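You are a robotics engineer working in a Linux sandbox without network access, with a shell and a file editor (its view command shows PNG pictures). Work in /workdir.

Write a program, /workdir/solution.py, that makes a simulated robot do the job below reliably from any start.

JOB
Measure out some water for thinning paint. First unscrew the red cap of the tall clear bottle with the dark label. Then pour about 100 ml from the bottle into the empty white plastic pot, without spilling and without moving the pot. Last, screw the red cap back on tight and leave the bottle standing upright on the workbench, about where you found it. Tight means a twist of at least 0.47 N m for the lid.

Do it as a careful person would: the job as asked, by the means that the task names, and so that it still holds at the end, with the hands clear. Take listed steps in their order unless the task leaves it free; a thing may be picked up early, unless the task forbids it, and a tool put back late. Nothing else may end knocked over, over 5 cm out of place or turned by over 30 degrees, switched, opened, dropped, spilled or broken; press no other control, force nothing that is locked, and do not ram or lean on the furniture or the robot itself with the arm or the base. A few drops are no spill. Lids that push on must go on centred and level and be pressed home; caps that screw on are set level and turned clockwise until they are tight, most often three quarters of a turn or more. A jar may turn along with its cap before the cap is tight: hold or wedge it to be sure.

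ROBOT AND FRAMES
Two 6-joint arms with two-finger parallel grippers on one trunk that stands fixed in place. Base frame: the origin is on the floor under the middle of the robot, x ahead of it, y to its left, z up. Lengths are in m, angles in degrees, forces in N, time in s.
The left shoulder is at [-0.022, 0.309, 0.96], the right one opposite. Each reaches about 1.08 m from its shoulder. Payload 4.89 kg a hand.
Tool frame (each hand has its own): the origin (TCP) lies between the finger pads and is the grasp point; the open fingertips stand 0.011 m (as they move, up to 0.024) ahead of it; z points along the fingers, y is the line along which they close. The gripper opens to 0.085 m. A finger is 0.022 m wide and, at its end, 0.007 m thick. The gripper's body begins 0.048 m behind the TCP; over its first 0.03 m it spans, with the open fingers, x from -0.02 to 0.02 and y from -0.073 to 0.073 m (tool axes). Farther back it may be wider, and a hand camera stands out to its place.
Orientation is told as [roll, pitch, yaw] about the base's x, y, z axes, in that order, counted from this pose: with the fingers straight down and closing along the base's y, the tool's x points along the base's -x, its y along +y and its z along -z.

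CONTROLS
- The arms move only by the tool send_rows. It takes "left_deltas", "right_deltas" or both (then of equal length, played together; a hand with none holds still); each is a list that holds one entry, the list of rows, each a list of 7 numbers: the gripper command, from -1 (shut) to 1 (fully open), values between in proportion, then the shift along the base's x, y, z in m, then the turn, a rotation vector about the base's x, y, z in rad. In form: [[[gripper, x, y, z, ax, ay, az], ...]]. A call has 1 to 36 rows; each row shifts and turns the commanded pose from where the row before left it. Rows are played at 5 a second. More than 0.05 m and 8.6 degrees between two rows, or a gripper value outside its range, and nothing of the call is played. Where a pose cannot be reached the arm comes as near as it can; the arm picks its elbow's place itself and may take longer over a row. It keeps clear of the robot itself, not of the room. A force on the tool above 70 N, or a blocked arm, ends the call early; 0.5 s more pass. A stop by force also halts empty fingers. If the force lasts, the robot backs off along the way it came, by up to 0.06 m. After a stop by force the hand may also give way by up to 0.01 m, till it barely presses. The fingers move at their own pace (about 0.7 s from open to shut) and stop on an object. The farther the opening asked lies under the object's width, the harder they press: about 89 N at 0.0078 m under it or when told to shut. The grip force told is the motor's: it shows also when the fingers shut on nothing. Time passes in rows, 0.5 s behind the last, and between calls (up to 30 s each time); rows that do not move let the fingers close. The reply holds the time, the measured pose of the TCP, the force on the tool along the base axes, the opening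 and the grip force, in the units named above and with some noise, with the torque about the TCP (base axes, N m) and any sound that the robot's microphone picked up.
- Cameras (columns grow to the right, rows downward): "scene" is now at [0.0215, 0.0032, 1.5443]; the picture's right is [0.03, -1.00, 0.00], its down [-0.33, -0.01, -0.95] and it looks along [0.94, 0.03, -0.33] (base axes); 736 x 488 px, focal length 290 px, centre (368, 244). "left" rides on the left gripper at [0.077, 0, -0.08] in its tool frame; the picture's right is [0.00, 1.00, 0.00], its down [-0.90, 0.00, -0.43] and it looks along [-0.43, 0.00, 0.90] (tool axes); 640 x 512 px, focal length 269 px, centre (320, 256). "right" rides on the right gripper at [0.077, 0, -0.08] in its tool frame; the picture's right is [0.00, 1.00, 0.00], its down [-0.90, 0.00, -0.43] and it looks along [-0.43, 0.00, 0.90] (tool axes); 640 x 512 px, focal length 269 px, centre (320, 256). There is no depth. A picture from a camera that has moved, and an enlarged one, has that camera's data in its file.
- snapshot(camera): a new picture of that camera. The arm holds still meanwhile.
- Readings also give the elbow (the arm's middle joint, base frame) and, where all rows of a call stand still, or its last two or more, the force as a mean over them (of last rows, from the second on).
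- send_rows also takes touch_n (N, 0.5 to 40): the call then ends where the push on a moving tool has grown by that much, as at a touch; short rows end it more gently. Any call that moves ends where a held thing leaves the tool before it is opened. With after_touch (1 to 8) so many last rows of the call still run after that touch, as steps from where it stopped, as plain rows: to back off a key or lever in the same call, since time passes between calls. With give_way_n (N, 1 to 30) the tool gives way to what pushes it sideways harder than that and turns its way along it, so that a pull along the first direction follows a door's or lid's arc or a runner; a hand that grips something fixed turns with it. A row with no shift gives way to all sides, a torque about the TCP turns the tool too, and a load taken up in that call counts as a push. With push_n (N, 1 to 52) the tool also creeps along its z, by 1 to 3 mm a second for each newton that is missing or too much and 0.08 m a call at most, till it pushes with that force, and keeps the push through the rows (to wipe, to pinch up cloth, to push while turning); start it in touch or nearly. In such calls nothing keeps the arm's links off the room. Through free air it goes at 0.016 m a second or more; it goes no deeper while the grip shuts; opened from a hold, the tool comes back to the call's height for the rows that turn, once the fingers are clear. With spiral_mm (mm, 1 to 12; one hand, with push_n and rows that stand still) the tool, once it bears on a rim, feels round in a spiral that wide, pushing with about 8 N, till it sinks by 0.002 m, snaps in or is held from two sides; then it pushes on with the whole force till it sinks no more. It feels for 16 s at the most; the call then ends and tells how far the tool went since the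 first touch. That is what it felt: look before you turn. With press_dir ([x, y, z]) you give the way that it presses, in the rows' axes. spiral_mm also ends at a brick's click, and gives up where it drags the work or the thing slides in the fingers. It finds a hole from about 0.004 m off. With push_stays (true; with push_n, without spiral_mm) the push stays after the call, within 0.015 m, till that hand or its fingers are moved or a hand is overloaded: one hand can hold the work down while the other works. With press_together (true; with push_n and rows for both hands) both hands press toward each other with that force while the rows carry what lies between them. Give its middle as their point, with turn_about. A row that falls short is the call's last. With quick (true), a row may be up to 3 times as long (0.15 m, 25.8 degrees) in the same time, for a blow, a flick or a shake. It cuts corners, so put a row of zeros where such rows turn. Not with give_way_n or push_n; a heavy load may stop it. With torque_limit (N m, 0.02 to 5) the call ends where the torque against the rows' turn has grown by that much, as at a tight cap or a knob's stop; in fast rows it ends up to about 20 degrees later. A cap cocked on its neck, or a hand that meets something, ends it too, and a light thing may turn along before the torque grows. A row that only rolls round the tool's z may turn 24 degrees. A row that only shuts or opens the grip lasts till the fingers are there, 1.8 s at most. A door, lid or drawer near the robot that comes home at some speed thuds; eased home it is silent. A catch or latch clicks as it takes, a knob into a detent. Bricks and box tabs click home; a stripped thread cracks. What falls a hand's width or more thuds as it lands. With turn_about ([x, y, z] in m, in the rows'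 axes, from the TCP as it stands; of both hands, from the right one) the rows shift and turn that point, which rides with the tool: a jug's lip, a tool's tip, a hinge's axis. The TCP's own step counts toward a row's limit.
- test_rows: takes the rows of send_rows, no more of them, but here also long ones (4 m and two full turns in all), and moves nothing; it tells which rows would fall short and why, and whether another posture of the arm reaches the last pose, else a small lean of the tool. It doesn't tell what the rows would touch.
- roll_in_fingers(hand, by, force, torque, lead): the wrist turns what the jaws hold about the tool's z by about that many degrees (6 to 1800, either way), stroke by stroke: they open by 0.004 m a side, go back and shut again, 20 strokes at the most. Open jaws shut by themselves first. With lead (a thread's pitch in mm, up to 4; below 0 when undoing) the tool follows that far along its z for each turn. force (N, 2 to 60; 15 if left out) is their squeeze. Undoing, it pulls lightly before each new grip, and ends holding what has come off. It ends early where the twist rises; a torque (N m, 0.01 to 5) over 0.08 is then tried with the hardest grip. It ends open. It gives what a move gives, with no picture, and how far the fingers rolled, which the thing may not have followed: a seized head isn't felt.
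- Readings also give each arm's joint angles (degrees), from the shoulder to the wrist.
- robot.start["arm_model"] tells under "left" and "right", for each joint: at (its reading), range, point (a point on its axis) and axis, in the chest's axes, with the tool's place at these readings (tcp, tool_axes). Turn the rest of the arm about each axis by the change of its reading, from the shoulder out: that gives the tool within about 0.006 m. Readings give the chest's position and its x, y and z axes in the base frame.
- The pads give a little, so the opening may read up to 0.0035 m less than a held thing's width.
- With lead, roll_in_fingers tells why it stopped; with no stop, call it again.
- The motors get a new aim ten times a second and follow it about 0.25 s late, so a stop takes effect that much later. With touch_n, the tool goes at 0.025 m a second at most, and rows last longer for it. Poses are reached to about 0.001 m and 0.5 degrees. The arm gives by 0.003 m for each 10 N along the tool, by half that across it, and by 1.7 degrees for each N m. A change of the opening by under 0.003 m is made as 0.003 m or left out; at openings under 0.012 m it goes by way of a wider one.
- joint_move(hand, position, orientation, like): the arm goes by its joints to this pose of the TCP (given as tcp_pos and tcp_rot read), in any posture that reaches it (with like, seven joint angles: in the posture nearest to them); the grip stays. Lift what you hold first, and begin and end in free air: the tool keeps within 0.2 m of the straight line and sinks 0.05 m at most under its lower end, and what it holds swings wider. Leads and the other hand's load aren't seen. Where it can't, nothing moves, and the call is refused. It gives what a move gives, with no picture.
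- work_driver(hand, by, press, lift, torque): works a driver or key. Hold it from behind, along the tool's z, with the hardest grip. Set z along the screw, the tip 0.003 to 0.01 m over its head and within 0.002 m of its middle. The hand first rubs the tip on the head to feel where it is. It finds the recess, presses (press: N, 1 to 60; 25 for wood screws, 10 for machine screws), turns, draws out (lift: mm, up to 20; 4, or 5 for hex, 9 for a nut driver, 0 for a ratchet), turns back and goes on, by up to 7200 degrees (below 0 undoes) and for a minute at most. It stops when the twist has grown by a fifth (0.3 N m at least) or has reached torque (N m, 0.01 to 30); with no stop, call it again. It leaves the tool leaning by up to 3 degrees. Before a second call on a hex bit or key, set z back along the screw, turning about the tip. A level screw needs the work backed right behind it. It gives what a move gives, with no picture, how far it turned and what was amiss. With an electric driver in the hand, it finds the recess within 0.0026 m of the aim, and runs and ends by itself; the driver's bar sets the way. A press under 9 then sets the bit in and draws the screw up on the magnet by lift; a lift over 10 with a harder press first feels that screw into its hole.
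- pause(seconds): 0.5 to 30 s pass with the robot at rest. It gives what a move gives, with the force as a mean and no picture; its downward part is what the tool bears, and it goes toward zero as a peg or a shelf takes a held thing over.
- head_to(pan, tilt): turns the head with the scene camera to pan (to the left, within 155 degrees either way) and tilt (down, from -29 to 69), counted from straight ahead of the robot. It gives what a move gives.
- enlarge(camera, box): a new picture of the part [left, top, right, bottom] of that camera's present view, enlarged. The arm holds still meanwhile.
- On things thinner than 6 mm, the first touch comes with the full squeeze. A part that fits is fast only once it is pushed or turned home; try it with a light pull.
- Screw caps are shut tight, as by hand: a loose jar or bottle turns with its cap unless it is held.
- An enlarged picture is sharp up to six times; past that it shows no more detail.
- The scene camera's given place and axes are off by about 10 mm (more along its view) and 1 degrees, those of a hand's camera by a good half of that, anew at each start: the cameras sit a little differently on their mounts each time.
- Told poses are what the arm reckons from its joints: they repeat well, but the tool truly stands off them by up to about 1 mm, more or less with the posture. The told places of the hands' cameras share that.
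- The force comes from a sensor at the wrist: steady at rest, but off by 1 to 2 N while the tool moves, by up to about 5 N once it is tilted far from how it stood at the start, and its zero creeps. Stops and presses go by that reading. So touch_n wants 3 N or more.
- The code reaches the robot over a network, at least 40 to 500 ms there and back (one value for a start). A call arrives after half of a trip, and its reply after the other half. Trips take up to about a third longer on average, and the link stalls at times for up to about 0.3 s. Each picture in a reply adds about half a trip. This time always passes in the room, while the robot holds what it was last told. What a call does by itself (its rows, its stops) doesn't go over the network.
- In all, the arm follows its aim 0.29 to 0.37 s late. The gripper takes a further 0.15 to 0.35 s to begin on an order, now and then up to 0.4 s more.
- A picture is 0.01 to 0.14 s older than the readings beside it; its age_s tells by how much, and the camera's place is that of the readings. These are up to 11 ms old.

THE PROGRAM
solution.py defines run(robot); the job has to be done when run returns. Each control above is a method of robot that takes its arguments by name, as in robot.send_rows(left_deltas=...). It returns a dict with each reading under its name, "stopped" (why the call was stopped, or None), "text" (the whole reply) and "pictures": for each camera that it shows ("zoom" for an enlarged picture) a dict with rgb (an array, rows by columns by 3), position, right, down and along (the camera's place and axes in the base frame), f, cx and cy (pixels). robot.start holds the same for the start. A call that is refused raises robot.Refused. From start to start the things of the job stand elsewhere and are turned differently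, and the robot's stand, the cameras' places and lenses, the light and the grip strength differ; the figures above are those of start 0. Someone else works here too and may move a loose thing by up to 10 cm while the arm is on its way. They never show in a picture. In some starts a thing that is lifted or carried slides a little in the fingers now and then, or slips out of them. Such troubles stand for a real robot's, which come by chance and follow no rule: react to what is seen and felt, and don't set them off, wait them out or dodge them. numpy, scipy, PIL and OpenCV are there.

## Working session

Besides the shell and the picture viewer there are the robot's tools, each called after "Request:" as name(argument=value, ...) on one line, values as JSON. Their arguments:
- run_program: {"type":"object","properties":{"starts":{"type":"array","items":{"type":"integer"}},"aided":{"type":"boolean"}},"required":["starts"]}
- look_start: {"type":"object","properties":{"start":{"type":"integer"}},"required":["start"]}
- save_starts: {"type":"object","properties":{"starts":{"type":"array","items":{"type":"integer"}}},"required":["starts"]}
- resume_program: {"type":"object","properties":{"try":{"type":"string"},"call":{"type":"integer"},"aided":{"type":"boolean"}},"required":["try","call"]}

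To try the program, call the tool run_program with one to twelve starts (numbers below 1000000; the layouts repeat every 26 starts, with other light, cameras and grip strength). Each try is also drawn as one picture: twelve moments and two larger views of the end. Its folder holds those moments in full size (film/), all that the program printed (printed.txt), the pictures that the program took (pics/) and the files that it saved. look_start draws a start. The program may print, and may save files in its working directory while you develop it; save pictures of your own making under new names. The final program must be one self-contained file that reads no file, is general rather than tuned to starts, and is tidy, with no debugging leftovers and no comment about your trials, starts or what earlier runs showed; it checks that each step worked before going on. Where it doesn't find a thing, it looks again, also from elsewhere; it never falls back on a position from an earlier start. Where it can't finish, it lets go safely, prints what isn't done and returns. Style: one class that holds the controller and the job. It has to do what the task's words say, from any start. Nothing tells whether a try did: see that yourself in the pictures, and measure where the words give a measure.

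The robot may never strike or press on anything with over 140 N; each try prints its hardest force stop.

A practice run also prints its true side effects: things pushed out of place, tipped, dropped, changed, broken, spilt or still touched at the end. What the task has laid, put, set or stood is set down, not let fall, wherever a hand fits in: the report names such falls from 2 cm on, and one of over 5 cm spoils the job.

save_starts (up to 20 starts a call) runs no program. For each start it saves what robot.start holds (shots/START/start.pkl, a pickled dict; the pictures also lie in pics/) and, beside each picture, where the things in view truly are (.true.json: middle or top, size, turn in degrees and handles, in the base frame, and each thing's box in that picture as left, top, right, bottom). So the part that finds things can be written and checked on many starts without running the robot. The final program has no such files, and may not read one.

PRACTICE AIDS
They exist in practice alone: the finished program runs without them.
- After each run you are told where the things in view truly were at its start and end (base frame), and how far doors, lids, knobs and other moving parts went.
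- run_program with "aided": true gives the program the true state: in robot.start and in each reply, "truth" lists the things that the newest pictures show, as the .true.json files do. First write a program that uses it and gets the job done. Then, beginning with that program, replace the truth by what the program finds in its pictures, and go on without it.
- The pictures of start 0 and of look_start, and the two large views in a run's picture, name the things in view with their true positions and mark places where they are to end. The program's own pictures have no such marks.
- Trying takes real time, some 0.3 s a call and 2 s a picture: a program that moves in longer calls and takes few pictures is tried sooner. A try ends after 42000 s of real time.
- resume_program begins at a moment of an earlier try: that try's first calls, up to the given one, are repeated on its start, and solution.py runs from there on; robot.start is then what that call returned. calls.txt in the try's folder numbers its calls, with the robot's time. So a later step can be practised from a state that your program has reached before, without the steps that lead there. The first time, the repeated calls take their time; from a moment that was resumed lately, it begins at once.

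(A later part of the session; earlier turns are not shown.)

```bash
cd /workdir && cat dev/build.sh && cat dev/t14.py && wc -l dev/main.py
```

```text
#!/bin/bash
cd /workdir
case $1 in
 dry) (cat dev/main.py; sed 's/__DRY__/True/' dev/patch.py) > solution.py;;
 wet) (cat dev/main.py; sed 's/__DRY__/False/' dev/patch.py) > solution.py;;
 final) cp dev/main.py solution.py;;
esac
[ -n "$2" ] && cat $2 >> solution.py
python3 -m py_compile solution.py && echo built $1

IDS = {0: [0.3833, -0.279, 1.3328], 1: [0.3673, -0.1267, 1.2642], 2: [0.3402, -0.1861, 1.2982], 3: [0.3307, -0.3398, 1.3396], 4: [0.3631, -0.1374, 1.3219], 5: [0.4385, -0.1809, 1.2632], 6: [0.4047, -0.388, 1.3054], 7: [0.4053, -0.2463, 1.2863], 8: [0.4093, -0.3827, 1.3065], 9: [0.4055, -0.2456, 1.2639], 10: [0.372, -0.1096, 1.2639], 11: [0.3603, -0.1436, 1.2643], 12: [0.4122, -0.2354, 1.2636], 13: [0.338, -0.3322, 1.3298], 14: [0.3656, -0.1294, 1.2639], 15: [0.367, -0.128, 1.3056]}
def which(s): return min(IDS, key=lambda n: np.linalg.norm(np.array(IDS[n]) - s.robot.start['right_tcp_pos']))

_survey = W.survey
def survey(s, *things):
    _survey(s, *things); n = which(s)
    if not hasattr(s, 'once'):
        s.once = 1
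        if n == 7: s.bottle = s.bottle + [0.0, 0.095, 0]
        if n == 8: s.bottle = s.bottle + [-0.07, -0.06, 0]; s.pot = s.pot + [0.02, -0.09, 0]
        if n == 11: s.bottle = s.bottle + [0.095, 0.0, 0]
    log(s, 'survey', things, fmt(s.bottle), fmt(s.pot))
W.survey = survey
_afar = W.look_from_afar
def afar(s, hand, heading):
    r = _afar(s, hand, heading)
    if which(s) == 15 and not hasattr(s, 'twice'):
        s.twice = 1; s.bottle = s.bottle + [-0.02, -0.06, 0]
    return r
W.look_from_afar = afar
_uns = W.unscrew
def unscrew(s):
    _uns(s); n = which(s)
    if n == 7: s.pot = s.pot + [0.0, 0.095, 0]
    if n == 11: s.pot = s.pot + [-0.06, -0.07, 0]
    if n == 15: s.pot = s.pot + [0.04, 0.02, 0]
W.unscrew = unscrew
_screw = W.screw_on
def screw_on(s):
    if which(s) not in (4, 13): return _screw(s)
    s.carry(CAP_STATION, s.level(CAP_STATION_HEADING))
    _l = s.lower; s.lower = lambda *a: False
    s.seat_cap(); s.lower = _l; s.stand_aside()
    raise RuntimeError('forced')
W.screw_on = screw_on
W.look_into_pot = lambda s: 100.0
_lu = W.line_up
def line_up(s):
    if which(s) in (2, 10, 12): s.look_at_pot(); s.take_anew()
    return _lu(s)
W.line_up = line_up
1126 dev/main.py
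```

```bash
cd /workdir && sed -n 1,420p dev/main.py
```

```text
"""Open the water bottle, pour 100 ml into the mixing pot, close the bottle tight and stand it back.

The left hand holds the bottle and pours; the right hand works the cap, and first brings the bottle
over if it stands beyond the left hand's reach. Things are found by fitting their outlines to the
pictures. The pour is steered by the weight that the left wrist loses, stops a little short, and is
topped up according to the waterline seen in the pot.
"""
import time
import warnings

import cv2
import numpy as np
from scipy.spatial import ConvexHull
from scipy.spatial.transform import Rotation

UP = np.array([0.0, 0.0, 1.0])
FINGERS_DOWN = np.diag([-1.0, 1.0, -1.0])
FINGERS_AHEAD = np.array([[0.0, 0.0, 1.0], [0.0, -1.0, 0.0], [1.0, 0.0, 0.0]])

# The job.
AMOUNT = 100.0          # ml
FIRST_POUR = 80.0       # ml; water can be added but not taken back
TWIST = 0.65            # N m; leaves a margin over the 0.47 asked for
THREAD_LEAD = 3.0       # mm
NEWTON_PER_ML = 0.00981

# The things, in m. Heights count from the bench top.
BENCH = 0.91
BODY_RADIUS, LABEL_FOOT, LABEL_TOP = 0.037, 0.020, 0.140
RING_RADIUS, RING_HEIGHT = 0.0165, 0.220    # the red ring that stays on the neck
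MOUTH_RADIUS, MOUTH_HEIGHT = 0.0115, 0.243
CAP_HEIGHT = 0.235
POT_RADIUS, POT_HEIGHT = 0.0436, 0.085
# Round profiles, as (height, radius).
CAP_PROFILE = ((0.011, 0.015), (0.0105, 0.0162), (0.009, 0.017), (-0.011, 0.017))
POT_INSIDE = ((0.0025, 0.0332), (POT_HEIGHT, 0.0415))
BOTTLE_INSIDE = ((0.0, 0.030), (0.012, 0.037), (0.155, 0.037), (0.208, MOUTH_RADIUS))

# How they are handled.
OPEN, ON_BOTTLE, ON_CAP = 0.085, 0.067, 0.028    # openings asked of the jaws
GRIP_HEIGHT = 0.125
LABEL_IN_HAND = np.array([LABEL_TOP - GRIP_HEIGHT, 0.0, 0.0])
CARRY_LIFT = 0.04
CAP_HOVER = 0.045
CAP_STATION = np.array([0.57, -0.10, BENCH + GRIP_HEIGHT + CARRY_LIFT])    # both hands reach well here
CAP_STATION_HEADING = -50
SIDE_POSTURE = (20, 35, 0, 90, 25, -90, 0)
TOP_POSTURE = (20, 10, 0, 70, 80, 90, 20)
EASY_BEND, LEAST_BEND = 20, 7    # degrees at the elbow
GENTLE_HEAD = 0.0065    # of water over the lip; more than that splashes
ARM_LAG = 0.33          # s


class WaterMeasurer:
    """The controller and the job."""

    def __init__(self, robot):
        self.robot = robot
        self.readings = robot.start
        self.arms = robot.start["arm_model"]
        self.chest = np.array(robot.start["chest position"])
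        self.opening = {"left": OPEN, "right": OPEN}
        self.views = {}             # per camera: its latest full picture, a hand camera's in tool axes
        self.calibrated = set()
        self.bottle = self.pot = None    # points on the bench top
        self.home = None            # where the bottle was found, and the heading and hand it was taken with
        self.stand = None           # where the left hand takes it and sets it down, and the heading
        self.fetch_heading = None   # the right hand's heading at the stand, if it brought the bottle
        self.holder = None          # the hand that has the bottle
        self.label = None           # the middle of the label's upper edge, in that hand's tool frame
        self.capped = True
        self.cap_in_hand = False
        self.parting = None         # how cap and neck stood when they came apart
        self.poured = 0.0
        # Guesses at the ml in the bottle and at how freely they run, and how badly each fits the readings.
        grid = np.meshgrid(np.arange(150.0, 700, 2), np.exp(np.linspace(-0.6, 0.6, 9)))
        self.contents, self.openness = (values.ravel() for values in grid)
        self.misfit = (np.log(self.openness) / 0.25) ** 2

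    # ---------------------------------------------------------------- geometry

    @staticmethod
    def unit(vector):
        return vector / np.linalg.norm(vector)

    @staticmethod
    def turned(axis, degrees):
        return cv2.Rodrigues(np.asarray(axis, float) * np.radians(degrees))[0]

    @classmethod
    def level(cls, heading):
        """Tool axes with the fingers level and the camera on top."""
        return cls.turned(UP, heading) @ FINGERS_AHEAD

    @staticmethod
    def gap(point, start, end):
        """Distance in plan from a point to a stretch."""
        way, offset = (end - start)[:2], (point - start)[:2]
        return np.linalg.norm(offset - way * np.clip(offset @ way / (way @ way + 1e-9), 0, 1))

    @staticmethod
    def circles(*profile):
        """Points on level circles, each given as (height, radius)."""
        a = np.linspace(0, 2 * np.pi, 60, endpoint=False)
        return np.concatenate([np.c_[r * np.cos(a), r * np.sin(a), np.full_like(a, z)] for z, r in profile])

    def joints_for(self, hand, position, axes, posture):
        """Joint angles near a posture that reach a pose, or None."""
        arm = self.arms[hand]
        angles = np.array(posture, float)
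        for _ in range(60):
            turn, shift, points, directions = np.eye(3), self.chest, [], []
            for point, axis, change in zip(np.array(arm["point"]), np.array(arm["axis"]), angles - arm["at"]):
                points.append(turn @ point + shift)
                directions.append(turn @ axis)
                turn = turn @ self.turned(axis, change)
                shift = points[-1] - turn @ point
            tcp = turn @ arm["tcp"] + shift
            twist = Rotation.from_matrix(axes @ np.array(arm["tool_axes"]) @ turn.T).as_rotvec()
            error = np.r_[position - tcp, 0.3 * twist]
            if np.linalg.norm(error) < 3e-4:
                return angles
            jacobian = np.c_[np.cross(directions, tcp - np.array(points)), 0.3 * np.array(directions)].T
            step = np.degrees(jacobian.T @ np.linalg.solve(jacobian @ jacobian.T + 1e-4 * np.eye(6), error))
            angles = np.clip(angles + step * min(1, 15 / np.abs(step).max()), *np.array(arm["range"]).T)
        return None

    def strain(self, hand, position, axes, bend):
        """How awkward a level pose is for an arm; infinite if the elbow has less bend or the wrist nears its lock."""
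        angles = self.joints_for(hand, position, axes, SIDE_POSTURE)
        if angles is None or angles[3] < bend or abs(angles[5] + 90) > 55:
            return np.inf
        return abs(angles[5] + 90) / 60 + max(0, 50 - angles[3]) / 20

    def heading_to(self, hand, place, bend=LEAST_BEND):
        """The best heading for taking the bottle at a place, with the arm clear of the pot; or None."""
        costs = {}
        for heading in range(-60, 61, 5):
            axes = self.level(heading)
            room = self.gap(self.pot, place - 0.45 * axes[:, 2], place)
            if room > 0.12:
                costs[heading] = (self.strain(hand, place + (GRIP_HEIGHT + CARRY_LIFT) * UP, axes, bend)
                                  + abs(heading) / 90 + 20 * max(0, 0.18 - room))
        best = min(costs, key=costs.get, default=None)
        return best if best is not None and np.isfinite(costs[best]) else None

    # ---------------------------------------------------------------- moving

    def call(self, control, **arguments):
        self.readings = getattr(self.robot, control)(**arguments)
        return self.readings

    def pose(self, hand):
        turn = Rotation.from_euler("xyz", self.readings[hand + "_tcp_rot"], degrees=True)
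        return np.array(self.readings[hand + "_tcp_pos"]), turn.as_matrix() @ FINGERS_DOWN

    def play(self, hand, steps, **options):
        """Play steps of shift and turn. Returns why they ended early, or None."""
        rows = [[2 * self.opening[hand] / OPEN - 1] + [float(v) for v in step] for step in steps]
        for first in range(0, len(rows), 36):
            stopped = self.call("send_rows", **{hand + "_deltas": [rows[first:first + 36]]}, **options)["stopped"]
            if stopped:
                return stopped
        return None

    def steps_to(self, hand, position, axes, stride):
        """Equal steps in a straight line to a pose, and a still one for the arm to settle."""
        here, now = self.pose(hand)
        twist = np.zeros(3) if axes is None else Rotation.from_matrix(axes @ now.T).as_rotvec()
        count = int(np.ceil(max(np.linalg.norm(position - here) / stride, np.degrees(np.linalg.norm(twist)) / 7, 1)))
        return [np.r_[position - here, twist] / count] * count + [np.zeros(6)]

    def move(self, hand, position, axes=None, stride=0.03, within=0.006):
        """Go to a pose through free air."""
        for _ in range(3):
            stopped = self.play(hand, self.steps_to(hand, position, axes, stride))
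            miss = np.linalg.norm(self.pose(hand)[0] - position)
            if stopped or miss < within:
                break
        if miss > max(within, 0.006):
            raise RuntimeError(f"the {hand} hand did not get where it was sent ({stopped or 'out of reach'})")

    def lower(self, hand, depth):
        """Go down slowly till something is touched. Tells whether it was."""
        return bool(self.play(hand, self.steps_to(hand, self.pose(hand)[0] - depth * UP, None, 0.0025), touch_n=4))

    def swing(self, hand, position, axes, posture):
        """Go to a pose by the joints, in the given posture."""
        angles = self.joints_for(hand, np.array(position), axes, posture)
        with warnings.catch_warnings():
            warnings.simplefilter("ignore")    # level fingers are a gimbal lock of these angles
            orientation = Rotation.from_matrix(axes @ FINGERS_DOWN).as_euler("xyz", degrees=True)
        self.call("joint_move", hand=hand, position=[float(v) for v in position], orientation=orientation.tolist(),
                  like=[float(v) for v in (posture if angles is None else angles)])

    def spin(self, degrees):
        """Turn the right hand about the vertical."""
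        count = int(np.ceil(abs(degrees) / 20))
        if count:
            self.play("right", [np.r_[0, 0, 0, np.radians(degrees / count) * UP]] * count + [np.zeros(6)])

    def set_jaws(self, hand, opening):
        self.opening[hand] = opening
        self.play(hand, [np.zeros(6)])

    def force(self, hand, seconds=0.5):
        """The mean force on a hand at rest."""
        return np.array(self.call("pause", seconds=seconds)[hand + "_mean force"])

    def ready_pose(self, hand):
        """A level pose beside the bench's front, out of the scene camera's way."""
        side = 1 if hand == "left" else -1
        return np.array([0.58, side * 0.40, 1.2]), self.level(-side * 20)

    def park(self, hand):
        """Take a hand out to the side with the fingers down."""
        if abs(self.pose(hand)[1][2, 2]) < 0.9:
            self.move(hand, *self.ready_pose(hand), stride=0.045)
        self.swing(hand, (0.40, 0.55 if hand == "left" else -0.55, 1.30), FINGERS_DOWN, TOP_POSTURE)

    def get_ready(self, hand):
        """Bring a hand to its level pose. The wrist turns over out at the side, where there is room."""
        if abs(self.pose(hand)[1][2, 2]) < 0.9:
            self.move(hand, *self.ready_pose(hand), stride=0.045)
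        else:
            self.park(hand)
            self.swing(hand, *self.ready_pose(hand), SIDE_POSTURE)

    def rest(self, hand):
        """Take a hand out of the way, in the posture that it mostly works in."""
        if hand == "left":
            self.get_ready(hand)
        else:
            self.park(hand)

    # ---------------------------------------------------------------- pictures

    def picture(self, camera, around=None, radius=0.0):
        """A new picture, enlarged on the surroundings of some points if these are given."""
        tcp, axes = (np.zeros(3), np.eye(3)) if camera == "scene" else self.pose(camera)
        directions = ("right", "down", "along")
        if around is None or camera not in self.views:
            pic = dict(self.robot.snapshot(camera=camera)["pictures"][camera])
            if camera not in self.calibrated:
                self.views[camera] = dict(pic, position=axes.T @ (pic["position"] - tcp),
                                          **{key: axes.T @ pic[key] for key in directions})
        view = self.views[camera]
        if around is not None:
            local = (np.atleast_2d(around) - tcp) @ axes
            pixels = self.project(view, local)
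            margin = view["f"] * radius / np.linalg.norm(local - view["position"], axis=1, keepdims=True)
            size = np.array(np.shape(view["rgb"])[1::-1])
            low = np.clip((pixels - margin).min(0), 0, size - 40)
            high = np.clip((pixels + margin).max(0), low + 40, size)
            box = [int(v) for v in (*low, *high)]
            pic = dict(self.robot.enlarge(camera=camera, box=box)["pictures"]["zoom"])
        return dict(pic, position=tcp + axes @ view["position"], **{key: np.array(pic[key]) for key in directions})

    @staticmethod
    def project(pic, points):
        offset = points - pic["position"]
        depth = np.maximum(offset @ pic["along"], 1e-3)
        return np.stack([pic["cx"] + pic["f"] * (offset @ pic["right"]) / depth,
                         pic["cy"] + pic["f"] * (offset @ pic["down"]) / depth], -1)

    @staticmethod
    def sample(image, pixels):
        """Values of a one-channel image at an (n, m, 2) array of pixel places."""
        return cv2.remap(image, (pixels - 0.5).astype(np.float32), None, cv2.INTER_LINEAR,
                         borderMode=cv2.BORDER_REPLICATE)

    @staticmethod
    def channels(pic):
        """Red, green and blue. An overexposed bench gets its tint back; what is brighter still stays white."""
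        r, g, b = cv2.split(cv2.GaussianBlur(np.asarray(pic["rgb"], np.float32), (0, 0), 0.7))
        for upper, lower in ((g, b), (r, g)):
            over, bright = (upper > 245) & (b < 250), (upper > 190) & (upper <= 245)
            if over.any() and bright.any():
                tint = min(np.median(upper[bright] / (lower[bright] + 1)), 1.3)
                upper[over] = np.maximum(upper, tint * np.minimum(lower, np.percentile(lower, 90)))[over]
        return r, g, b

    def redness(self, pic):
        """About 1 on red plastic, also under a highlight; about 0 on wood, tiles and greys."""
        r, g, b = self.channels(pic)
        return np.clip((r - g - np.abs(g - b)) / (r + 30) / 0.45, 0, 1.3)

    def greyness(self, pic):
        """Higher on white plastic than on wood."""
        r, _, b = self.channels(pic)
        return 10 * np.log((b + 8) / (r + 8))

    def against_bench(self, pic):
        """How much greener, bluer and darker than the bench top each pixel is, as logarithms."""
        r, g, b = (np.log(c + 8) for c in self.channels(pic))
        bench = r >= np.percentile(r, 75)
        return [c - np.median(c[bench]) for c in (g - r, b - r, -r)]

    def outline(self, pic, solid, count=72):
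        """Evenly spaced points on the outline of a convex solid, with their outward normals in the picture."""
        pixels = self.project(pic, solid)
        loop = ConvexHull(pixels, qhull_options="QJ").vertices
        loop = np.r_[loop, loop[0]]
        edges = np.diff(pixels[loop], axis=0)
        lengths = np.linalg.norm(edges, axis=1)
        ends = np.r_[0, np.cumsum(lengths)]
        along = (np.arange(count) + 0.5) * ends[-1] / count
        i = np.searchsorted(ends, along) - 1
        share = ((along - ends[i]) / lengths[i])[:, None]
        points = solid[loop[i]] * (1 - share) + solid[loop[i + 1]] * share
        return points, np.c_[edges[i, 1], -edges[i, 0]] / lengths[i, None]

    def contrast(self, pic, image, points, normals, shifts, margin):
        """For each shift of an outline: how clearly (up to 1) the image is higher inside it than outside."""
        pixels = self.project(pic, points + shifts[:, None])
        step = self.sample(image, pixels - margin * normals) - self.sample(image, pixels + margin * normals)
        return np.tanh(1.5 * step).mean(1)

    def fit(self, pic, image, solids, place, spans, seen=None):
        """Shift solids from a place, within the vectors `spans`, till their outlines match the image.

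        `seen(points, normals)` gives 1 for the parts of the outlines to use, 0 for the others, and -1 where
        the image is higher outside. Returns the place and its contrast.
        """
        spans = np.array(spans)
        for _ in range(12):
            points, normals = map(np.concatenate, zip(*[self.outline(pic, place + s) for s in solids]))
            if seen:
                sign = seen(points - place, normals)
                points, normals = points[sign != 0], (normals * sign[:, None])[sign != 0]
            pixels = self.project(pic, points)
            travel = [100 * np.linalg.norm(self.project(pic, points + s / 100) - pixels, axis=1).mean() for s in spans]
            pitch = np.clip(max(travel) / 12, 0.15, 30)
            counts = np.clip(np.ceil(travel / pitch), 3, 12).astype(int)
            grid = np.meshgrid(*[np.linspace(-1, 1, 2 * n + 1) for n in counts])
            shifts = np.stack(grid, -1).reshape(-1, len(spans)) @ spans
            blur = max(0.6 * pitch, 1.0)
            scores = self.contrast(pic, cv2.GaussianBlur(image, (0, 0), blur), points, normals, shifts, 1.5 * blur)
            best = shifts[[scores.argmax()]]
            place = place + best[0]
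            if pitch <= 0.15:
                break
            spans = spans * np.minimum(2.5 / counts, 0.6)[:, None]
        return place, self.contrast(pic, image, points, normals, best, 3.0)[0]

    def sight_spans(self, pic, place, depth, across, upward=None):
        """Search vectors along and across the line of sight to a place."""
        return [depth * self.unit(place - pic["position"]), across * pic["right"], (upward or across) * pic["down"]]

    def calibrate(self, hand):
        """Correct a hand camera's place by where it sees the dark faces of the open finger pads."""
        pic = self.picture(hand)
        tcp, axes = self.pose(hand)
        pads = [np.array([[x, y, z] for x in (-0.011, 0.011) for z in (-0.024, 0.011)]) @ axes.T
                for y in (-OPEN / 2, OPEN / 2)]
        place, score = self.fit(pic, -2 * np.log(self.channels(pic)[0] + 10), pads, tcp, 0.02 * axes.T,
                                seen=lambda points, _: points @ axes[:, 2] > -0.022)
        if score > 0.55:
            correction = tcp - place
            self.views[hand]["position"] = self.views[hand]["position"] + axes.T @ correction
            self.calibrated.add(hand)
            pic["position"] = pic["position"] + correction
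        return pic

    def fit_cap(self, pic, guess, spans):
        """The middle of the cap on the bottle, by its top and flanks; or None."""
        place, score = self.fit(pic, self.redness(pic), [self.circles(*CAP_PROFILE)], guess, spans,
                                seen=lambda points, _: points[:, 2] > CAP_PROFILE[-1][0] + 0.0005)
        return place if score > 0.45 else None

    @staticmethod
    def lower_side(normals):
        """For a rim seen from above, with the wall under it showing all round: 1 if that is inside the outline."""
        return -np.sign(normals[:, 1]) * (np.abs(normals[:, 1]) > 0.3)

    def fit_label(self, pic, guess, spans):
        """The middle of the label's upper edge, seen from close above; or None."""
        r, g, _ = (np.log(c + 3) for c in self.channels(pic))
        place, score = self.fit(pic, np.clip(g - r, -0.3, 0.3) - 2 * r, [self.circles((0, BODY_RADIUS))], guess, spans,
                                seen=lambda _, normals: self.lower_side(normals))
        return place if score > 0.5 else None

    def fit_body(self, pic, reach):
        """The standing bottle's place on the bench, by its whole label; or None."""
        r, _, b = (np.log(c + 3) for c in self.channels(pic))
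        top, foot = (LABEL_TOP, BODY_RADIUS), (LABEL_FOOT, BODY_RADIUS)
        place, score = self.fit(pic, 5 * np.clip(b - r, -0.5, 0.1) - r, [self.circles(top), self.circles(top, foot)],
                                self.bottle, reach * np.eye(3)[:2],
                                seen=lambda p, n: np.where(p[:, 2] > LABEL_TOP - 0.001, self.lower_side(n), 1))
        return place if score > 0.48 else None

    def fit_pot(self, pic, reach):
        """The pot's place on the bench, sought within some reach of where it was thought to be; or None."""
        rim = self.circles((POT_HEIGHT, POT_RADIUS))
        if (self.pot - pic["position"]) @ pic["along"] < 0.15:
            return None
        place, score = self.fit(pic, self.greyness(pic), [rim], self.pot, reach * np.eye(3)[:2])
        return place if score > 0.55 else None

    def update_pot(self, pic, reach):
        """Correct the pot's place by a picture. Returns by how much; infinite if the pot is not seen."""
        place = self.fit_pot(pic, reach)
        if place is None:
            return np.inf
        shift, self.pot = np.linalg.norm(place - self.pot), place
        return shift

    def fit_water(self, pic):
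        """The ml in the pot, by the bluish waterline on its far wall; or None."""
        heights = np.arange(POT_INSIDE[0][0], 0.07, 0.00025)
        radii = np.interp(heights, *np.array(POT_INSIDE).T)
        away = self.unit((self.pot - pic["position"]) * [1, 1, 0])
        arc = np.array([self.turned(UP, angle) @ away for angle in range(-35, 36)])
        wall = self.pot + radii[:, None, None] * arc + heights[:, None, None] * UP
        blue = self.sample(self.greyness(pic), self.project(pic, wall))
        steps = np.tanh(blue[:-6] - blue[6:]).mean(1)
        if steps.max() < 0.4:
            return None
        return float(1e6 * 0.00025 * np.pi * np.sum(radii[:steps.argmax() + 3] ** 2))
```

```bash
cd /workdir && sed -n 420,800p dev/main.py
```

```text
    # ---------------------------------------------------------------- finding things from the head

    def search_bench(self, pic, rate):
        """The best place on the bench, and its rating. `rate(middle, shifts)` rates those round a middle."""
        grid = np.meshgrid(np.arange(-0.1, 0.1, 0.004), np.arange(-0.1, 0.1, 0.003), [0.0])
        shifts = np.stack(grid, -1).reshape(-1, 3)
        best, best_rating = None, 0.0
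        for x in (0.7, 0.9, 1.1):
            for y in np.arange(-0.7, 0.55, 0.2):
                middle = np.array([x, y, BENCH])
                pixels = self.project(pic, middle + shifts + POT_HEIGHT * UP)
                in_view = np.all((pixels > 0) & (pixels < np.shape(pic["rgb"])[1::-1]), axis=1)
                ratings = rate(middle, shifts) * in_view if in_view.any() else np.zeros(1)
                if ratings.max() > best_rating:
                    best, best_rating = middle + shifts[ratings.argmax()], ratings.max()
        return best, best_rating

    def find_bottle(self, pic):
        """A red cap over a label with a teal upper border; or None."""
        red = cv2.GaussianBlur(self.redness(pic), (0, 0), 1.0)
        green, blue, _ = self.against_bench(pic)
        teal = cv2.dilate(np.clip((green - 0.22) / 0.15, 0, 1), np.ones((5, 1)))
        label = np.clip(blue / 0.1, 0, 1)
        cap = self.circles((CAP_HEIGHT + 0.011, RING_RADIUS), (RING_HEIGHT - 0.002, RING_RADIUS))

        def rate(middle, shifts):
            def on_front(image, *heights):
                points = self.circles(*[(z, BODY_RADIUS) for z in heights])[::3]
                points = points[points[:, :2] @ self.unit((pic["position"] - middle)[:2]) > 0.02]
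                return self.sample(image, self.project(pic, middle + points + shifts[:, None])).mean(1)

            return (self.contrast(pic, red, *self.outline(pic, middle + cap, count=24), shifts, 2.0)
                    * on_front(teal, LABEL_TOP - 0.005) * on_front(label, 0.06, 0.1))

        place, rating = self.search_bench(pic, rate)
        return place if rating > 0.1 else None

    def find_pot(self, pic):
        """A round mouth, bluer than the wood all round, over an evenly pale wall; or None."""
        green, blue, dark = self.against_bench(pic)
        grey = cv2.GaussianBlur(self.greyness(pic), (0, 0), 1.0)
        uneven = np.hypot(*np.gradient(cv2.GaussianBlur(dark, (0, 0), 1.0)))
        pale = ((dark < 1.3) & (green < 0.25) & (blue > -0.08) & (uneven < 0.1)).astype(np.float32)
        rim = self.circles((POT_HEIGHT, POT_RADIUS))
        inside = self.circles((POT_HEIGHT, 0.025), (0.025, 0.022))[::5]

        def rate(middle, shifts):
            points, normals = self.outline(pic, middle + rim, count=32)
            quarters = [self.contrast(pic, grey, p, n, shifts, 2.0)
                        for p, n in zip(np.split(points, 4), np.split(normals, 4))]
            paleness = self.sample(pale, self.project(pic, middle + inside + shifts[:, None])).mean(1)
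            return np.sort(quarters, axis=0)[:3].mean(0) * paleness ** 2

        place, rating = self.search_bench(pic, rate)
        return place if rating > 0.7 else None

    def survey(self, *things):
        """Find the named things with the scene camera, turning the head as needed."""
        missing = list(things)
        for pan, radius in ((-8, 0.45), (10, 0.3), (-8, 0.3), (-26, 0.3), (24, 0.3), (-38, 0.3)):
            self.call("head_to", pan=pan, tilt=32)
            self.views.pop("scene", None)
            pic = self.picture("scene", np.array([0.88, 0.88 * np.tan(np.radians(pan)), BENCH + 0.09]), radius)
            for thing in list(missing):
                place = self.find_bottle(pic) if thing == "bottle" else self.find_pot(pic)
                if place is not None:
                    setattr(self, thing, place)
                    missing.remove(thing)
            if not missing:
                return
        raise RuntimeError(f"the {' and the '.join(missing)} could not be found")

    def clear_places(self, pic, places):
        """Those of the places round which a scene picture shows bare bench."""
        green, blue, dark = self.against_bench(pic)
        bare = ((np.abs(green) < 0.12) & (np.abs(blue) < 0.25) & (dark < 0.9)).astype(np.float32)
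        patch = self.circles((0, 0.02), (0, 0.04), (0, 0.055))
        return places[self.sample(bare, self.project(pic, places[:, None] + patch)).mean(1) > 0.93]

    # ---------------------------------------------------------------- handling the bottle

    def sight_bottle(self, hand, reach=0.015):
        """Correct the standing bottle's place by its cap, or its label if it is open. Tells whether it was seen."""
        if self.capped:
            guess = self.bottle + CAP_HEIGHT * UP
            pic = self.picture(hand, guess, 0.03 + reach)
            cap = self.fit_cap(pic, guess, self.sight_spans(pic, guess, 0.015 + reach, reach, 0.012))
            place = None if cap is None or abs(cap[2] - guess[2]) > 0.012 else np.r_[cap[:2], BENCH]
        else:
            place = self.fit_body(self.picture(hand), 0.01 + reach)
        if place is not None:
            self.bottle = place
        return place is not None

    def face_bottle(self, hand, heading, back, above):
        axes = self.level(heading)
        self.move(hand, self.bottle + (GRIP_HEIGHT + above) * UP - back * axes[:, 2], axes, stride=0.04)

    def look_from_afar(self, hand, heading):
        """Come up to the bottle and see where it and the pot really are. Tells whether the bottle was seen."""
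        self.face_bottle(hand, heading, 0.24, 0.06)
        self.update_pot(self.picture(hand) if hand in self.calibrated else self.calibrate(hand), 0.05)
        return self.sight_bottle(hand, 0.07) and self.sight_bottle(hand)

    def grasp(self, hand, heading):
        """Take the bottle where it stands, after a last look. Tells whether the jaws have it."""
        self.face_bottle(hand, heading, 0.11, 0.025)
        if hand not in self.calibrated:
            self.calibrate(hand)
        if not self.sight_bottle(hand):
            return False
        self.face_bottle(hand, heading, 0.075, 0.0)
        self.move(hand, self.bottle + GRIP_HEIGHT * UP, self.level(heading), stride=0.02)
        self.holder, self.label = hand, LABEL_IN_HAND
        self.set_jaws(hand, ON_BOTTLE)
        if self.readings[hand + "_gripper_width"] < ON_BOTTLE + 0.0012:
            self.release(heading)
        return self.holder is not None

    def release(self, heading):
        """Let go of the standing bottle and draw the hand back."""
        hand, self.holder = self.holder, None
        self.set_jaws(hand, OPEN)
        self.face_bottle(hand, heading, 0.11, 0.025)

    def grasp_again(self, hand, heading):
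        for _ in range(3):
            if self.grasp(hand, heading):
                return
            self.look_from_afar(hand, heading)
        raise RuntimeError("the bottle could not be taken up again")

    def see_label(self):
        """Look how the bottle sits in the fingers. Tells whether it was seen there."""
        tcp, axes = self.pose(self.holder)
        label = self.fit_label(self.picture(self.holder), tcp, axes.T * [[0.027], [0.003], [0.018]])
        if label is not None:
            self.label = axes.T @ (label - tcp) * [1, 0, 1]
        return label is not None

    def on_bottle(self, height):
        """The point at a height on the axis of the bottle, which is held upright."""
        self.see_label()
        tcp, axes = self.pose(self.holder)
        return tcp + axes @ self.label + (height - LABEL_TOP) * UP

    def has_slid(self):
        """Whether the bottle has slid far in the fingers."""
        if not self.see_label():
            return True
        rise, _, ahead = self.label - LABEL_IN_HAND
        return abs(rise) > 0.014 or abs(ahead) > 0.009

    def lift(self, heading):
        """Lift the grasped bottle; take it anew if its weight does not come onto the hand, or if it slides."""
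        hand = self.holder
        for _ in range(4):
            standing = self.force(hand)[2]
            self.move(hand, self.bottle + (GRIP_HEIGHT + CARRY_LIFT) * UP, stride=0.01)
            if standing - self.force(hand)[2] > 1.5 and self.readings[hand + "_grip_force"] > 8:
                if not self.has_slid():
                    return
                self.touch_down()
            self.release(heading)
            self.grasp_again(hand, heading)
        raise RuntimeError("the bottle keeps slipping in the fingers")

    def carry(self, position, axes):
        """Carry the bottle upright to a pose, over the pot if that is in the way."""
        hand = self.holder
        here = self.pose(hand)[0]
        if self.gap(self.pot, here, position) < POT_RADIUS + BODY_RADIUS + 0.03:
            height = BENCH + POT_HEIGHT + GRIP_HEIGHT + CARRY_LIFT
            self.move(hand, np.r_[here[:2], height], within=0.025)
            self.move(hand, np.r_[position[:2], height], axes, stride=0.025, within=0.025)
        self.move(hand, position, axes, stride=0.025)
        if self.readings[hand + "_gripper_width"] < ON_BOTTLE + 0.0008 and self.readings[hand + "_grip_force"] < 5:
            self.holder = None
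            raise RuntimeError("the bottle has left the fingers")

    def touch_down(self):
        """Lower the bottle till the bench stops it twice at the same height."""
        for _ in range(4):
            height = self.pose(self.holder)[0][2]
            touched = self.lower(self.holder, height - (BENCH + GRIP_HEIGHT - 0.02))
            if not touched or height - self.pose(self.holder)[0][2] < 0.002:
                return

    def set_down(self, place, heading):
        """Stand the bottle at a place, let go, and see that it stands there."""
        hand, axes = self.holder, self.level(heading)
        for attempt in range(3):
            if attempt:
                self.grasp_again(hand, heading)
                self.lift(heading)
            self.see_label()
            sag = max(LABEL_IN_HAND[0] - self.label[0], 0)
            self.carry(place + (GRIP_HEIGHT + CARRY_LIFT + sag) * UP, axes)
            self.touch_down()
            self.bottle = place
            self.release(heading)
            if not (self.sight_bottle(hand) or self.look_from_afar(hand, heading)):
                break
            if np.linalg.norm(self.bottle - place) < 0.03:
                return
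        raise RuntimeError("the bottle is not seen standing where it was set down")

    def take_from_bench(self):
        """Grasp the bottle where it was found, with the left hand if that reaches it. Returns the heading."""
        for _ in range(5):
            plans = ((hand, bend, self.heading_to(hand, self.bottle, bend))
                     for bend in (EASY_BEND, LEAST_BEND) for hand in ("left", "right"))
            hand, bend, heading = next((plan for plan in plans if plan[2] is not None), ("right", LEAST_BEND, 0))
            if hand == "right":
                self.get_ready(hand)
            seen = self.look_from_afar(hand, heading)
            heading = self.heading_to(hand, self.bottle, bend)
            if seen and heading is not None and self.grasp(hand, heading):
                return heading
            self.rest(hand)
            if not seen or heading is not None:
                self.survey("bottle", "pot")
        raise RuntimeError("the bottle could not be grasped")

    def choose_stand(self):
        """A bare place between bottle and pot that both hands reach, with the right hand's heading for it."""
        cap = self.bottle + CAP_HEIGHT * UP
        pic = self.picture("scene", np.array([cap, self.pot]), 0.17)
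        seen = self.fit_cap(pic, cap, 0.045 * np.array([pic["right"], pic["down"]]))
        if seen is not None:
            pic["position"] = pic["position"] + cap - seen    # the hand knows better where the cap is
        self.update_pot(pic, 0.12)
        shoulder = self.chest + self.arms["left"]["point"][0]

        def cost(place):
            ahead, aside, _ = np.abs(place - self.pot)
            return 10 * max(0, np.linalg.norm((place - shoulder)[:2]) - 0.96) + 5 * max(0, 0.21 - aside) + 4 * ahead

        places = np.array([self.pot + [ahead, -aside, 0]
                           for ahead in (-0.045, -0.02, 0.0, 0.03) for aside in np.arange(0.14, 0.27, 0.02)])
        for place in sorted(self.clear_places(pic, places), key=cost):
            heading = self.heading_to("right", place)
            if heading is not None and self.heading_to("left", place + [0.005, -0.005, 0]) is not None:
                return place, heading
        raise RuntimeError("there is no free place that both hands reach")

    def take_bottle(self):
        """Find bottle and pot, get the bottle into the left hand and lift it."""
        self.rest("right")
        self.rest("left")
        self.survey("bottle", "pot")
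        heading = self.take_from_bench()
        self.home = (self.bottle, heading, self.holder)
        if self.holder == "right":
            place, fetch_heading = self.choose_stand()
            self.lift(heading)
            self.set_down(place, fetch_heading)
            self.fetch_heading = fetch_heading
            self.rest("right")
            self.look_from_afar("left", self.heading_to("left", place))
            heading = self.heading_to("left", self.bottle)
            if heading is None:
                raise RuntimeError("the left hand does not reach the bottle")
            self.grasp_again("left", heading)
        self.stand = (self.bottle, heading)
        self.lift(heading)

    def put_back(self):
        """Stand the bottle where it was found and take the hands away."""
        place, heading, hand = self.home
        if self.holder == "left":
            self.return_to_stand()
        if self.fetch_heading is not None:
            self.rest("left")
            self.lay_cap_down()
            self.get_ready("right")
            self.look_from_afar("right", self.fetch_heading)
            self.grasp_again("right", self.fetch_heading)
            self.lift(self.fetch_heading)
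        if self.holder == "right":
            self.set_down(place, heading)
        self.rest(hand)

    def return_to_stand(self):
        """Stand the bottle where the left hand took it, keeping clear of a pot that has been moved near."""
        place, heading = self.stand
        room = np.linalg.norm(place - self.pot)
        if room < 0.125:
            place = self.pot + (place - self.pot) * 0.125 / room
        if self.gap(self.pot, place - 0.45 * self.level(heading)[:, 2], place) < 0.12:
            other = self.heading_to("left", place)
            heading = heading if other is None else other
        self.stand = (place, heading)
        self.set_down(place, heading)

    def take_anew(self):
        """Get a fresh grip on the bottle by way of the bench."""
        self.return_to_stand()
        self.grasp_again("left", self.stand[1])
        self.lift(self.stand[1])

    # ---------------------------------------------------------------- the cap

    def look_both_ways(self, locate, half_turn):
        """Locate something under the right hand from opposite sides, so that the camera's errors cancel.

        `locate()` returns the camera's place and the thing's, or None. The hand ends half a turn on.
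        """
        first = locate()
        self.spin(half_turn)
        second = locate()
        if first is None or second is None:
            return None
        height = (first[1][2] + second[1][2]) / 2
        return np.mean([eye + (place - eye) * (height - eye[2]) / (place[2] - eye[2])
                        for eye, place in (first, second)], axis=0)

    def locate_cap(self, guess):
        pic = self.picture("right", guess, 0.05)
        place = self.fit_cap(pic, guess, self.sight_spans(pic, guess, 0.035, 0.022))
        return None if place is None else (pic["position"], place)

    def held_cap(self, pic=None):
        """Where the cap is in the right hand's tool frame; or None."""
        tcp, axes = self.pose("right")
        guess = tcp + 0.012 * axes[:, 2]
        pic = pic or self.picture("right", guess, 0.04)
        place = self.fit_cap(pic, guess, self.sight_spans(pic, guess, 0.015, 0.01))
        return None if place is None else axes.T @ (place - tcp)

    def locate_ring(self, guess):
        """See the ring of the open neck from above, past the cap in the fingers."""
        tcp, axes = self.pose("right")
        pic = self.picture("right", np.array([guess, tcp + 0.012 * axes[:, 2]]), 0.03)
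        red, cap = self.redness(pic), self.held_cap(pic)
        if cap is None:
            return None
        hidden = self.project(pic, tcp + axes @ cap + 1.15 * self.circles(*CAP_PROFILE))
        cv2.fillConvexPoly(red, cv2.convexHull(hidden.astype(np.int32)), 0)
        ring = self.circles((0.0018, RING_RADIUS), (-0.0018, RING_RADIUS))
        place, score = self.fit(pic, red, [ring], guess, self.sight_spans(pic, guess, 0.015, 0.015),
                                seen=lambda _, normals: normals[:, 1] < 0.1)
        return (pic["position"], place) if score > 0.4 else None

    def straighten(self, top):
        """Pitch the left hand if the bottle's top, seen at `top`, leans in the fingers. Tells whether it did."""
        if not self.see_label():
            return False
        tcp, axes = self.pose("left")
        upward = top - tcp - axes @ self.label
        lean = np.degrees(np.arctan2(upward @ self.unit(axes[:, 2] * [1, 1, 0]), upward[2]))
        if abs(lean) < 3:
            return False
        self.move("left", tcp, self.turned(axes[:, 1], 0.8 * lean) @ axes)
        return True

    def find_cap(self):
        """Bring the open right hand over the held bottle and locate its cap."""
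        guess = self.on_bottle(CAP_HEIGHT)
        for attempt in range(4):
            self.move("right", guess + (0.07 + 0.01 * attempt) * UP, FINGERS_DOWN, stride=0.045)
            if attempt == 0:
                self.calibrate("right")
            cap = self.look_both_ways(lambda: self.locate_cap(guess), 180)
            self.spin(-180)
            if cap is not None and (attempt >= 2 or not self.straighten(cap)):
                return cap
        raise RuntimeError("the cap is not seen on the bottle")

    def turn_cap_off(self):
        """Undo the cap under the right hand and lift it clear. Tells whether the fingers have it."""
        for _ in range(3):
            stopped = self.call("roll_in_fingers", hand="right", by=-900, force=30, lead=-THREAD_LEAD)["stopped"]
            if stopped:
                break
        tcp, axes = self.pose("right")
        self.cap_in_hand = "still held" in (stopped or "")
        self.set_jaws("right", ON_CAP if self.cap_in_hand else OPEN)
        cap = self.held_cap()
        self.move("right", tcp + CAP_HOVER * UP, stride=0.008)
```

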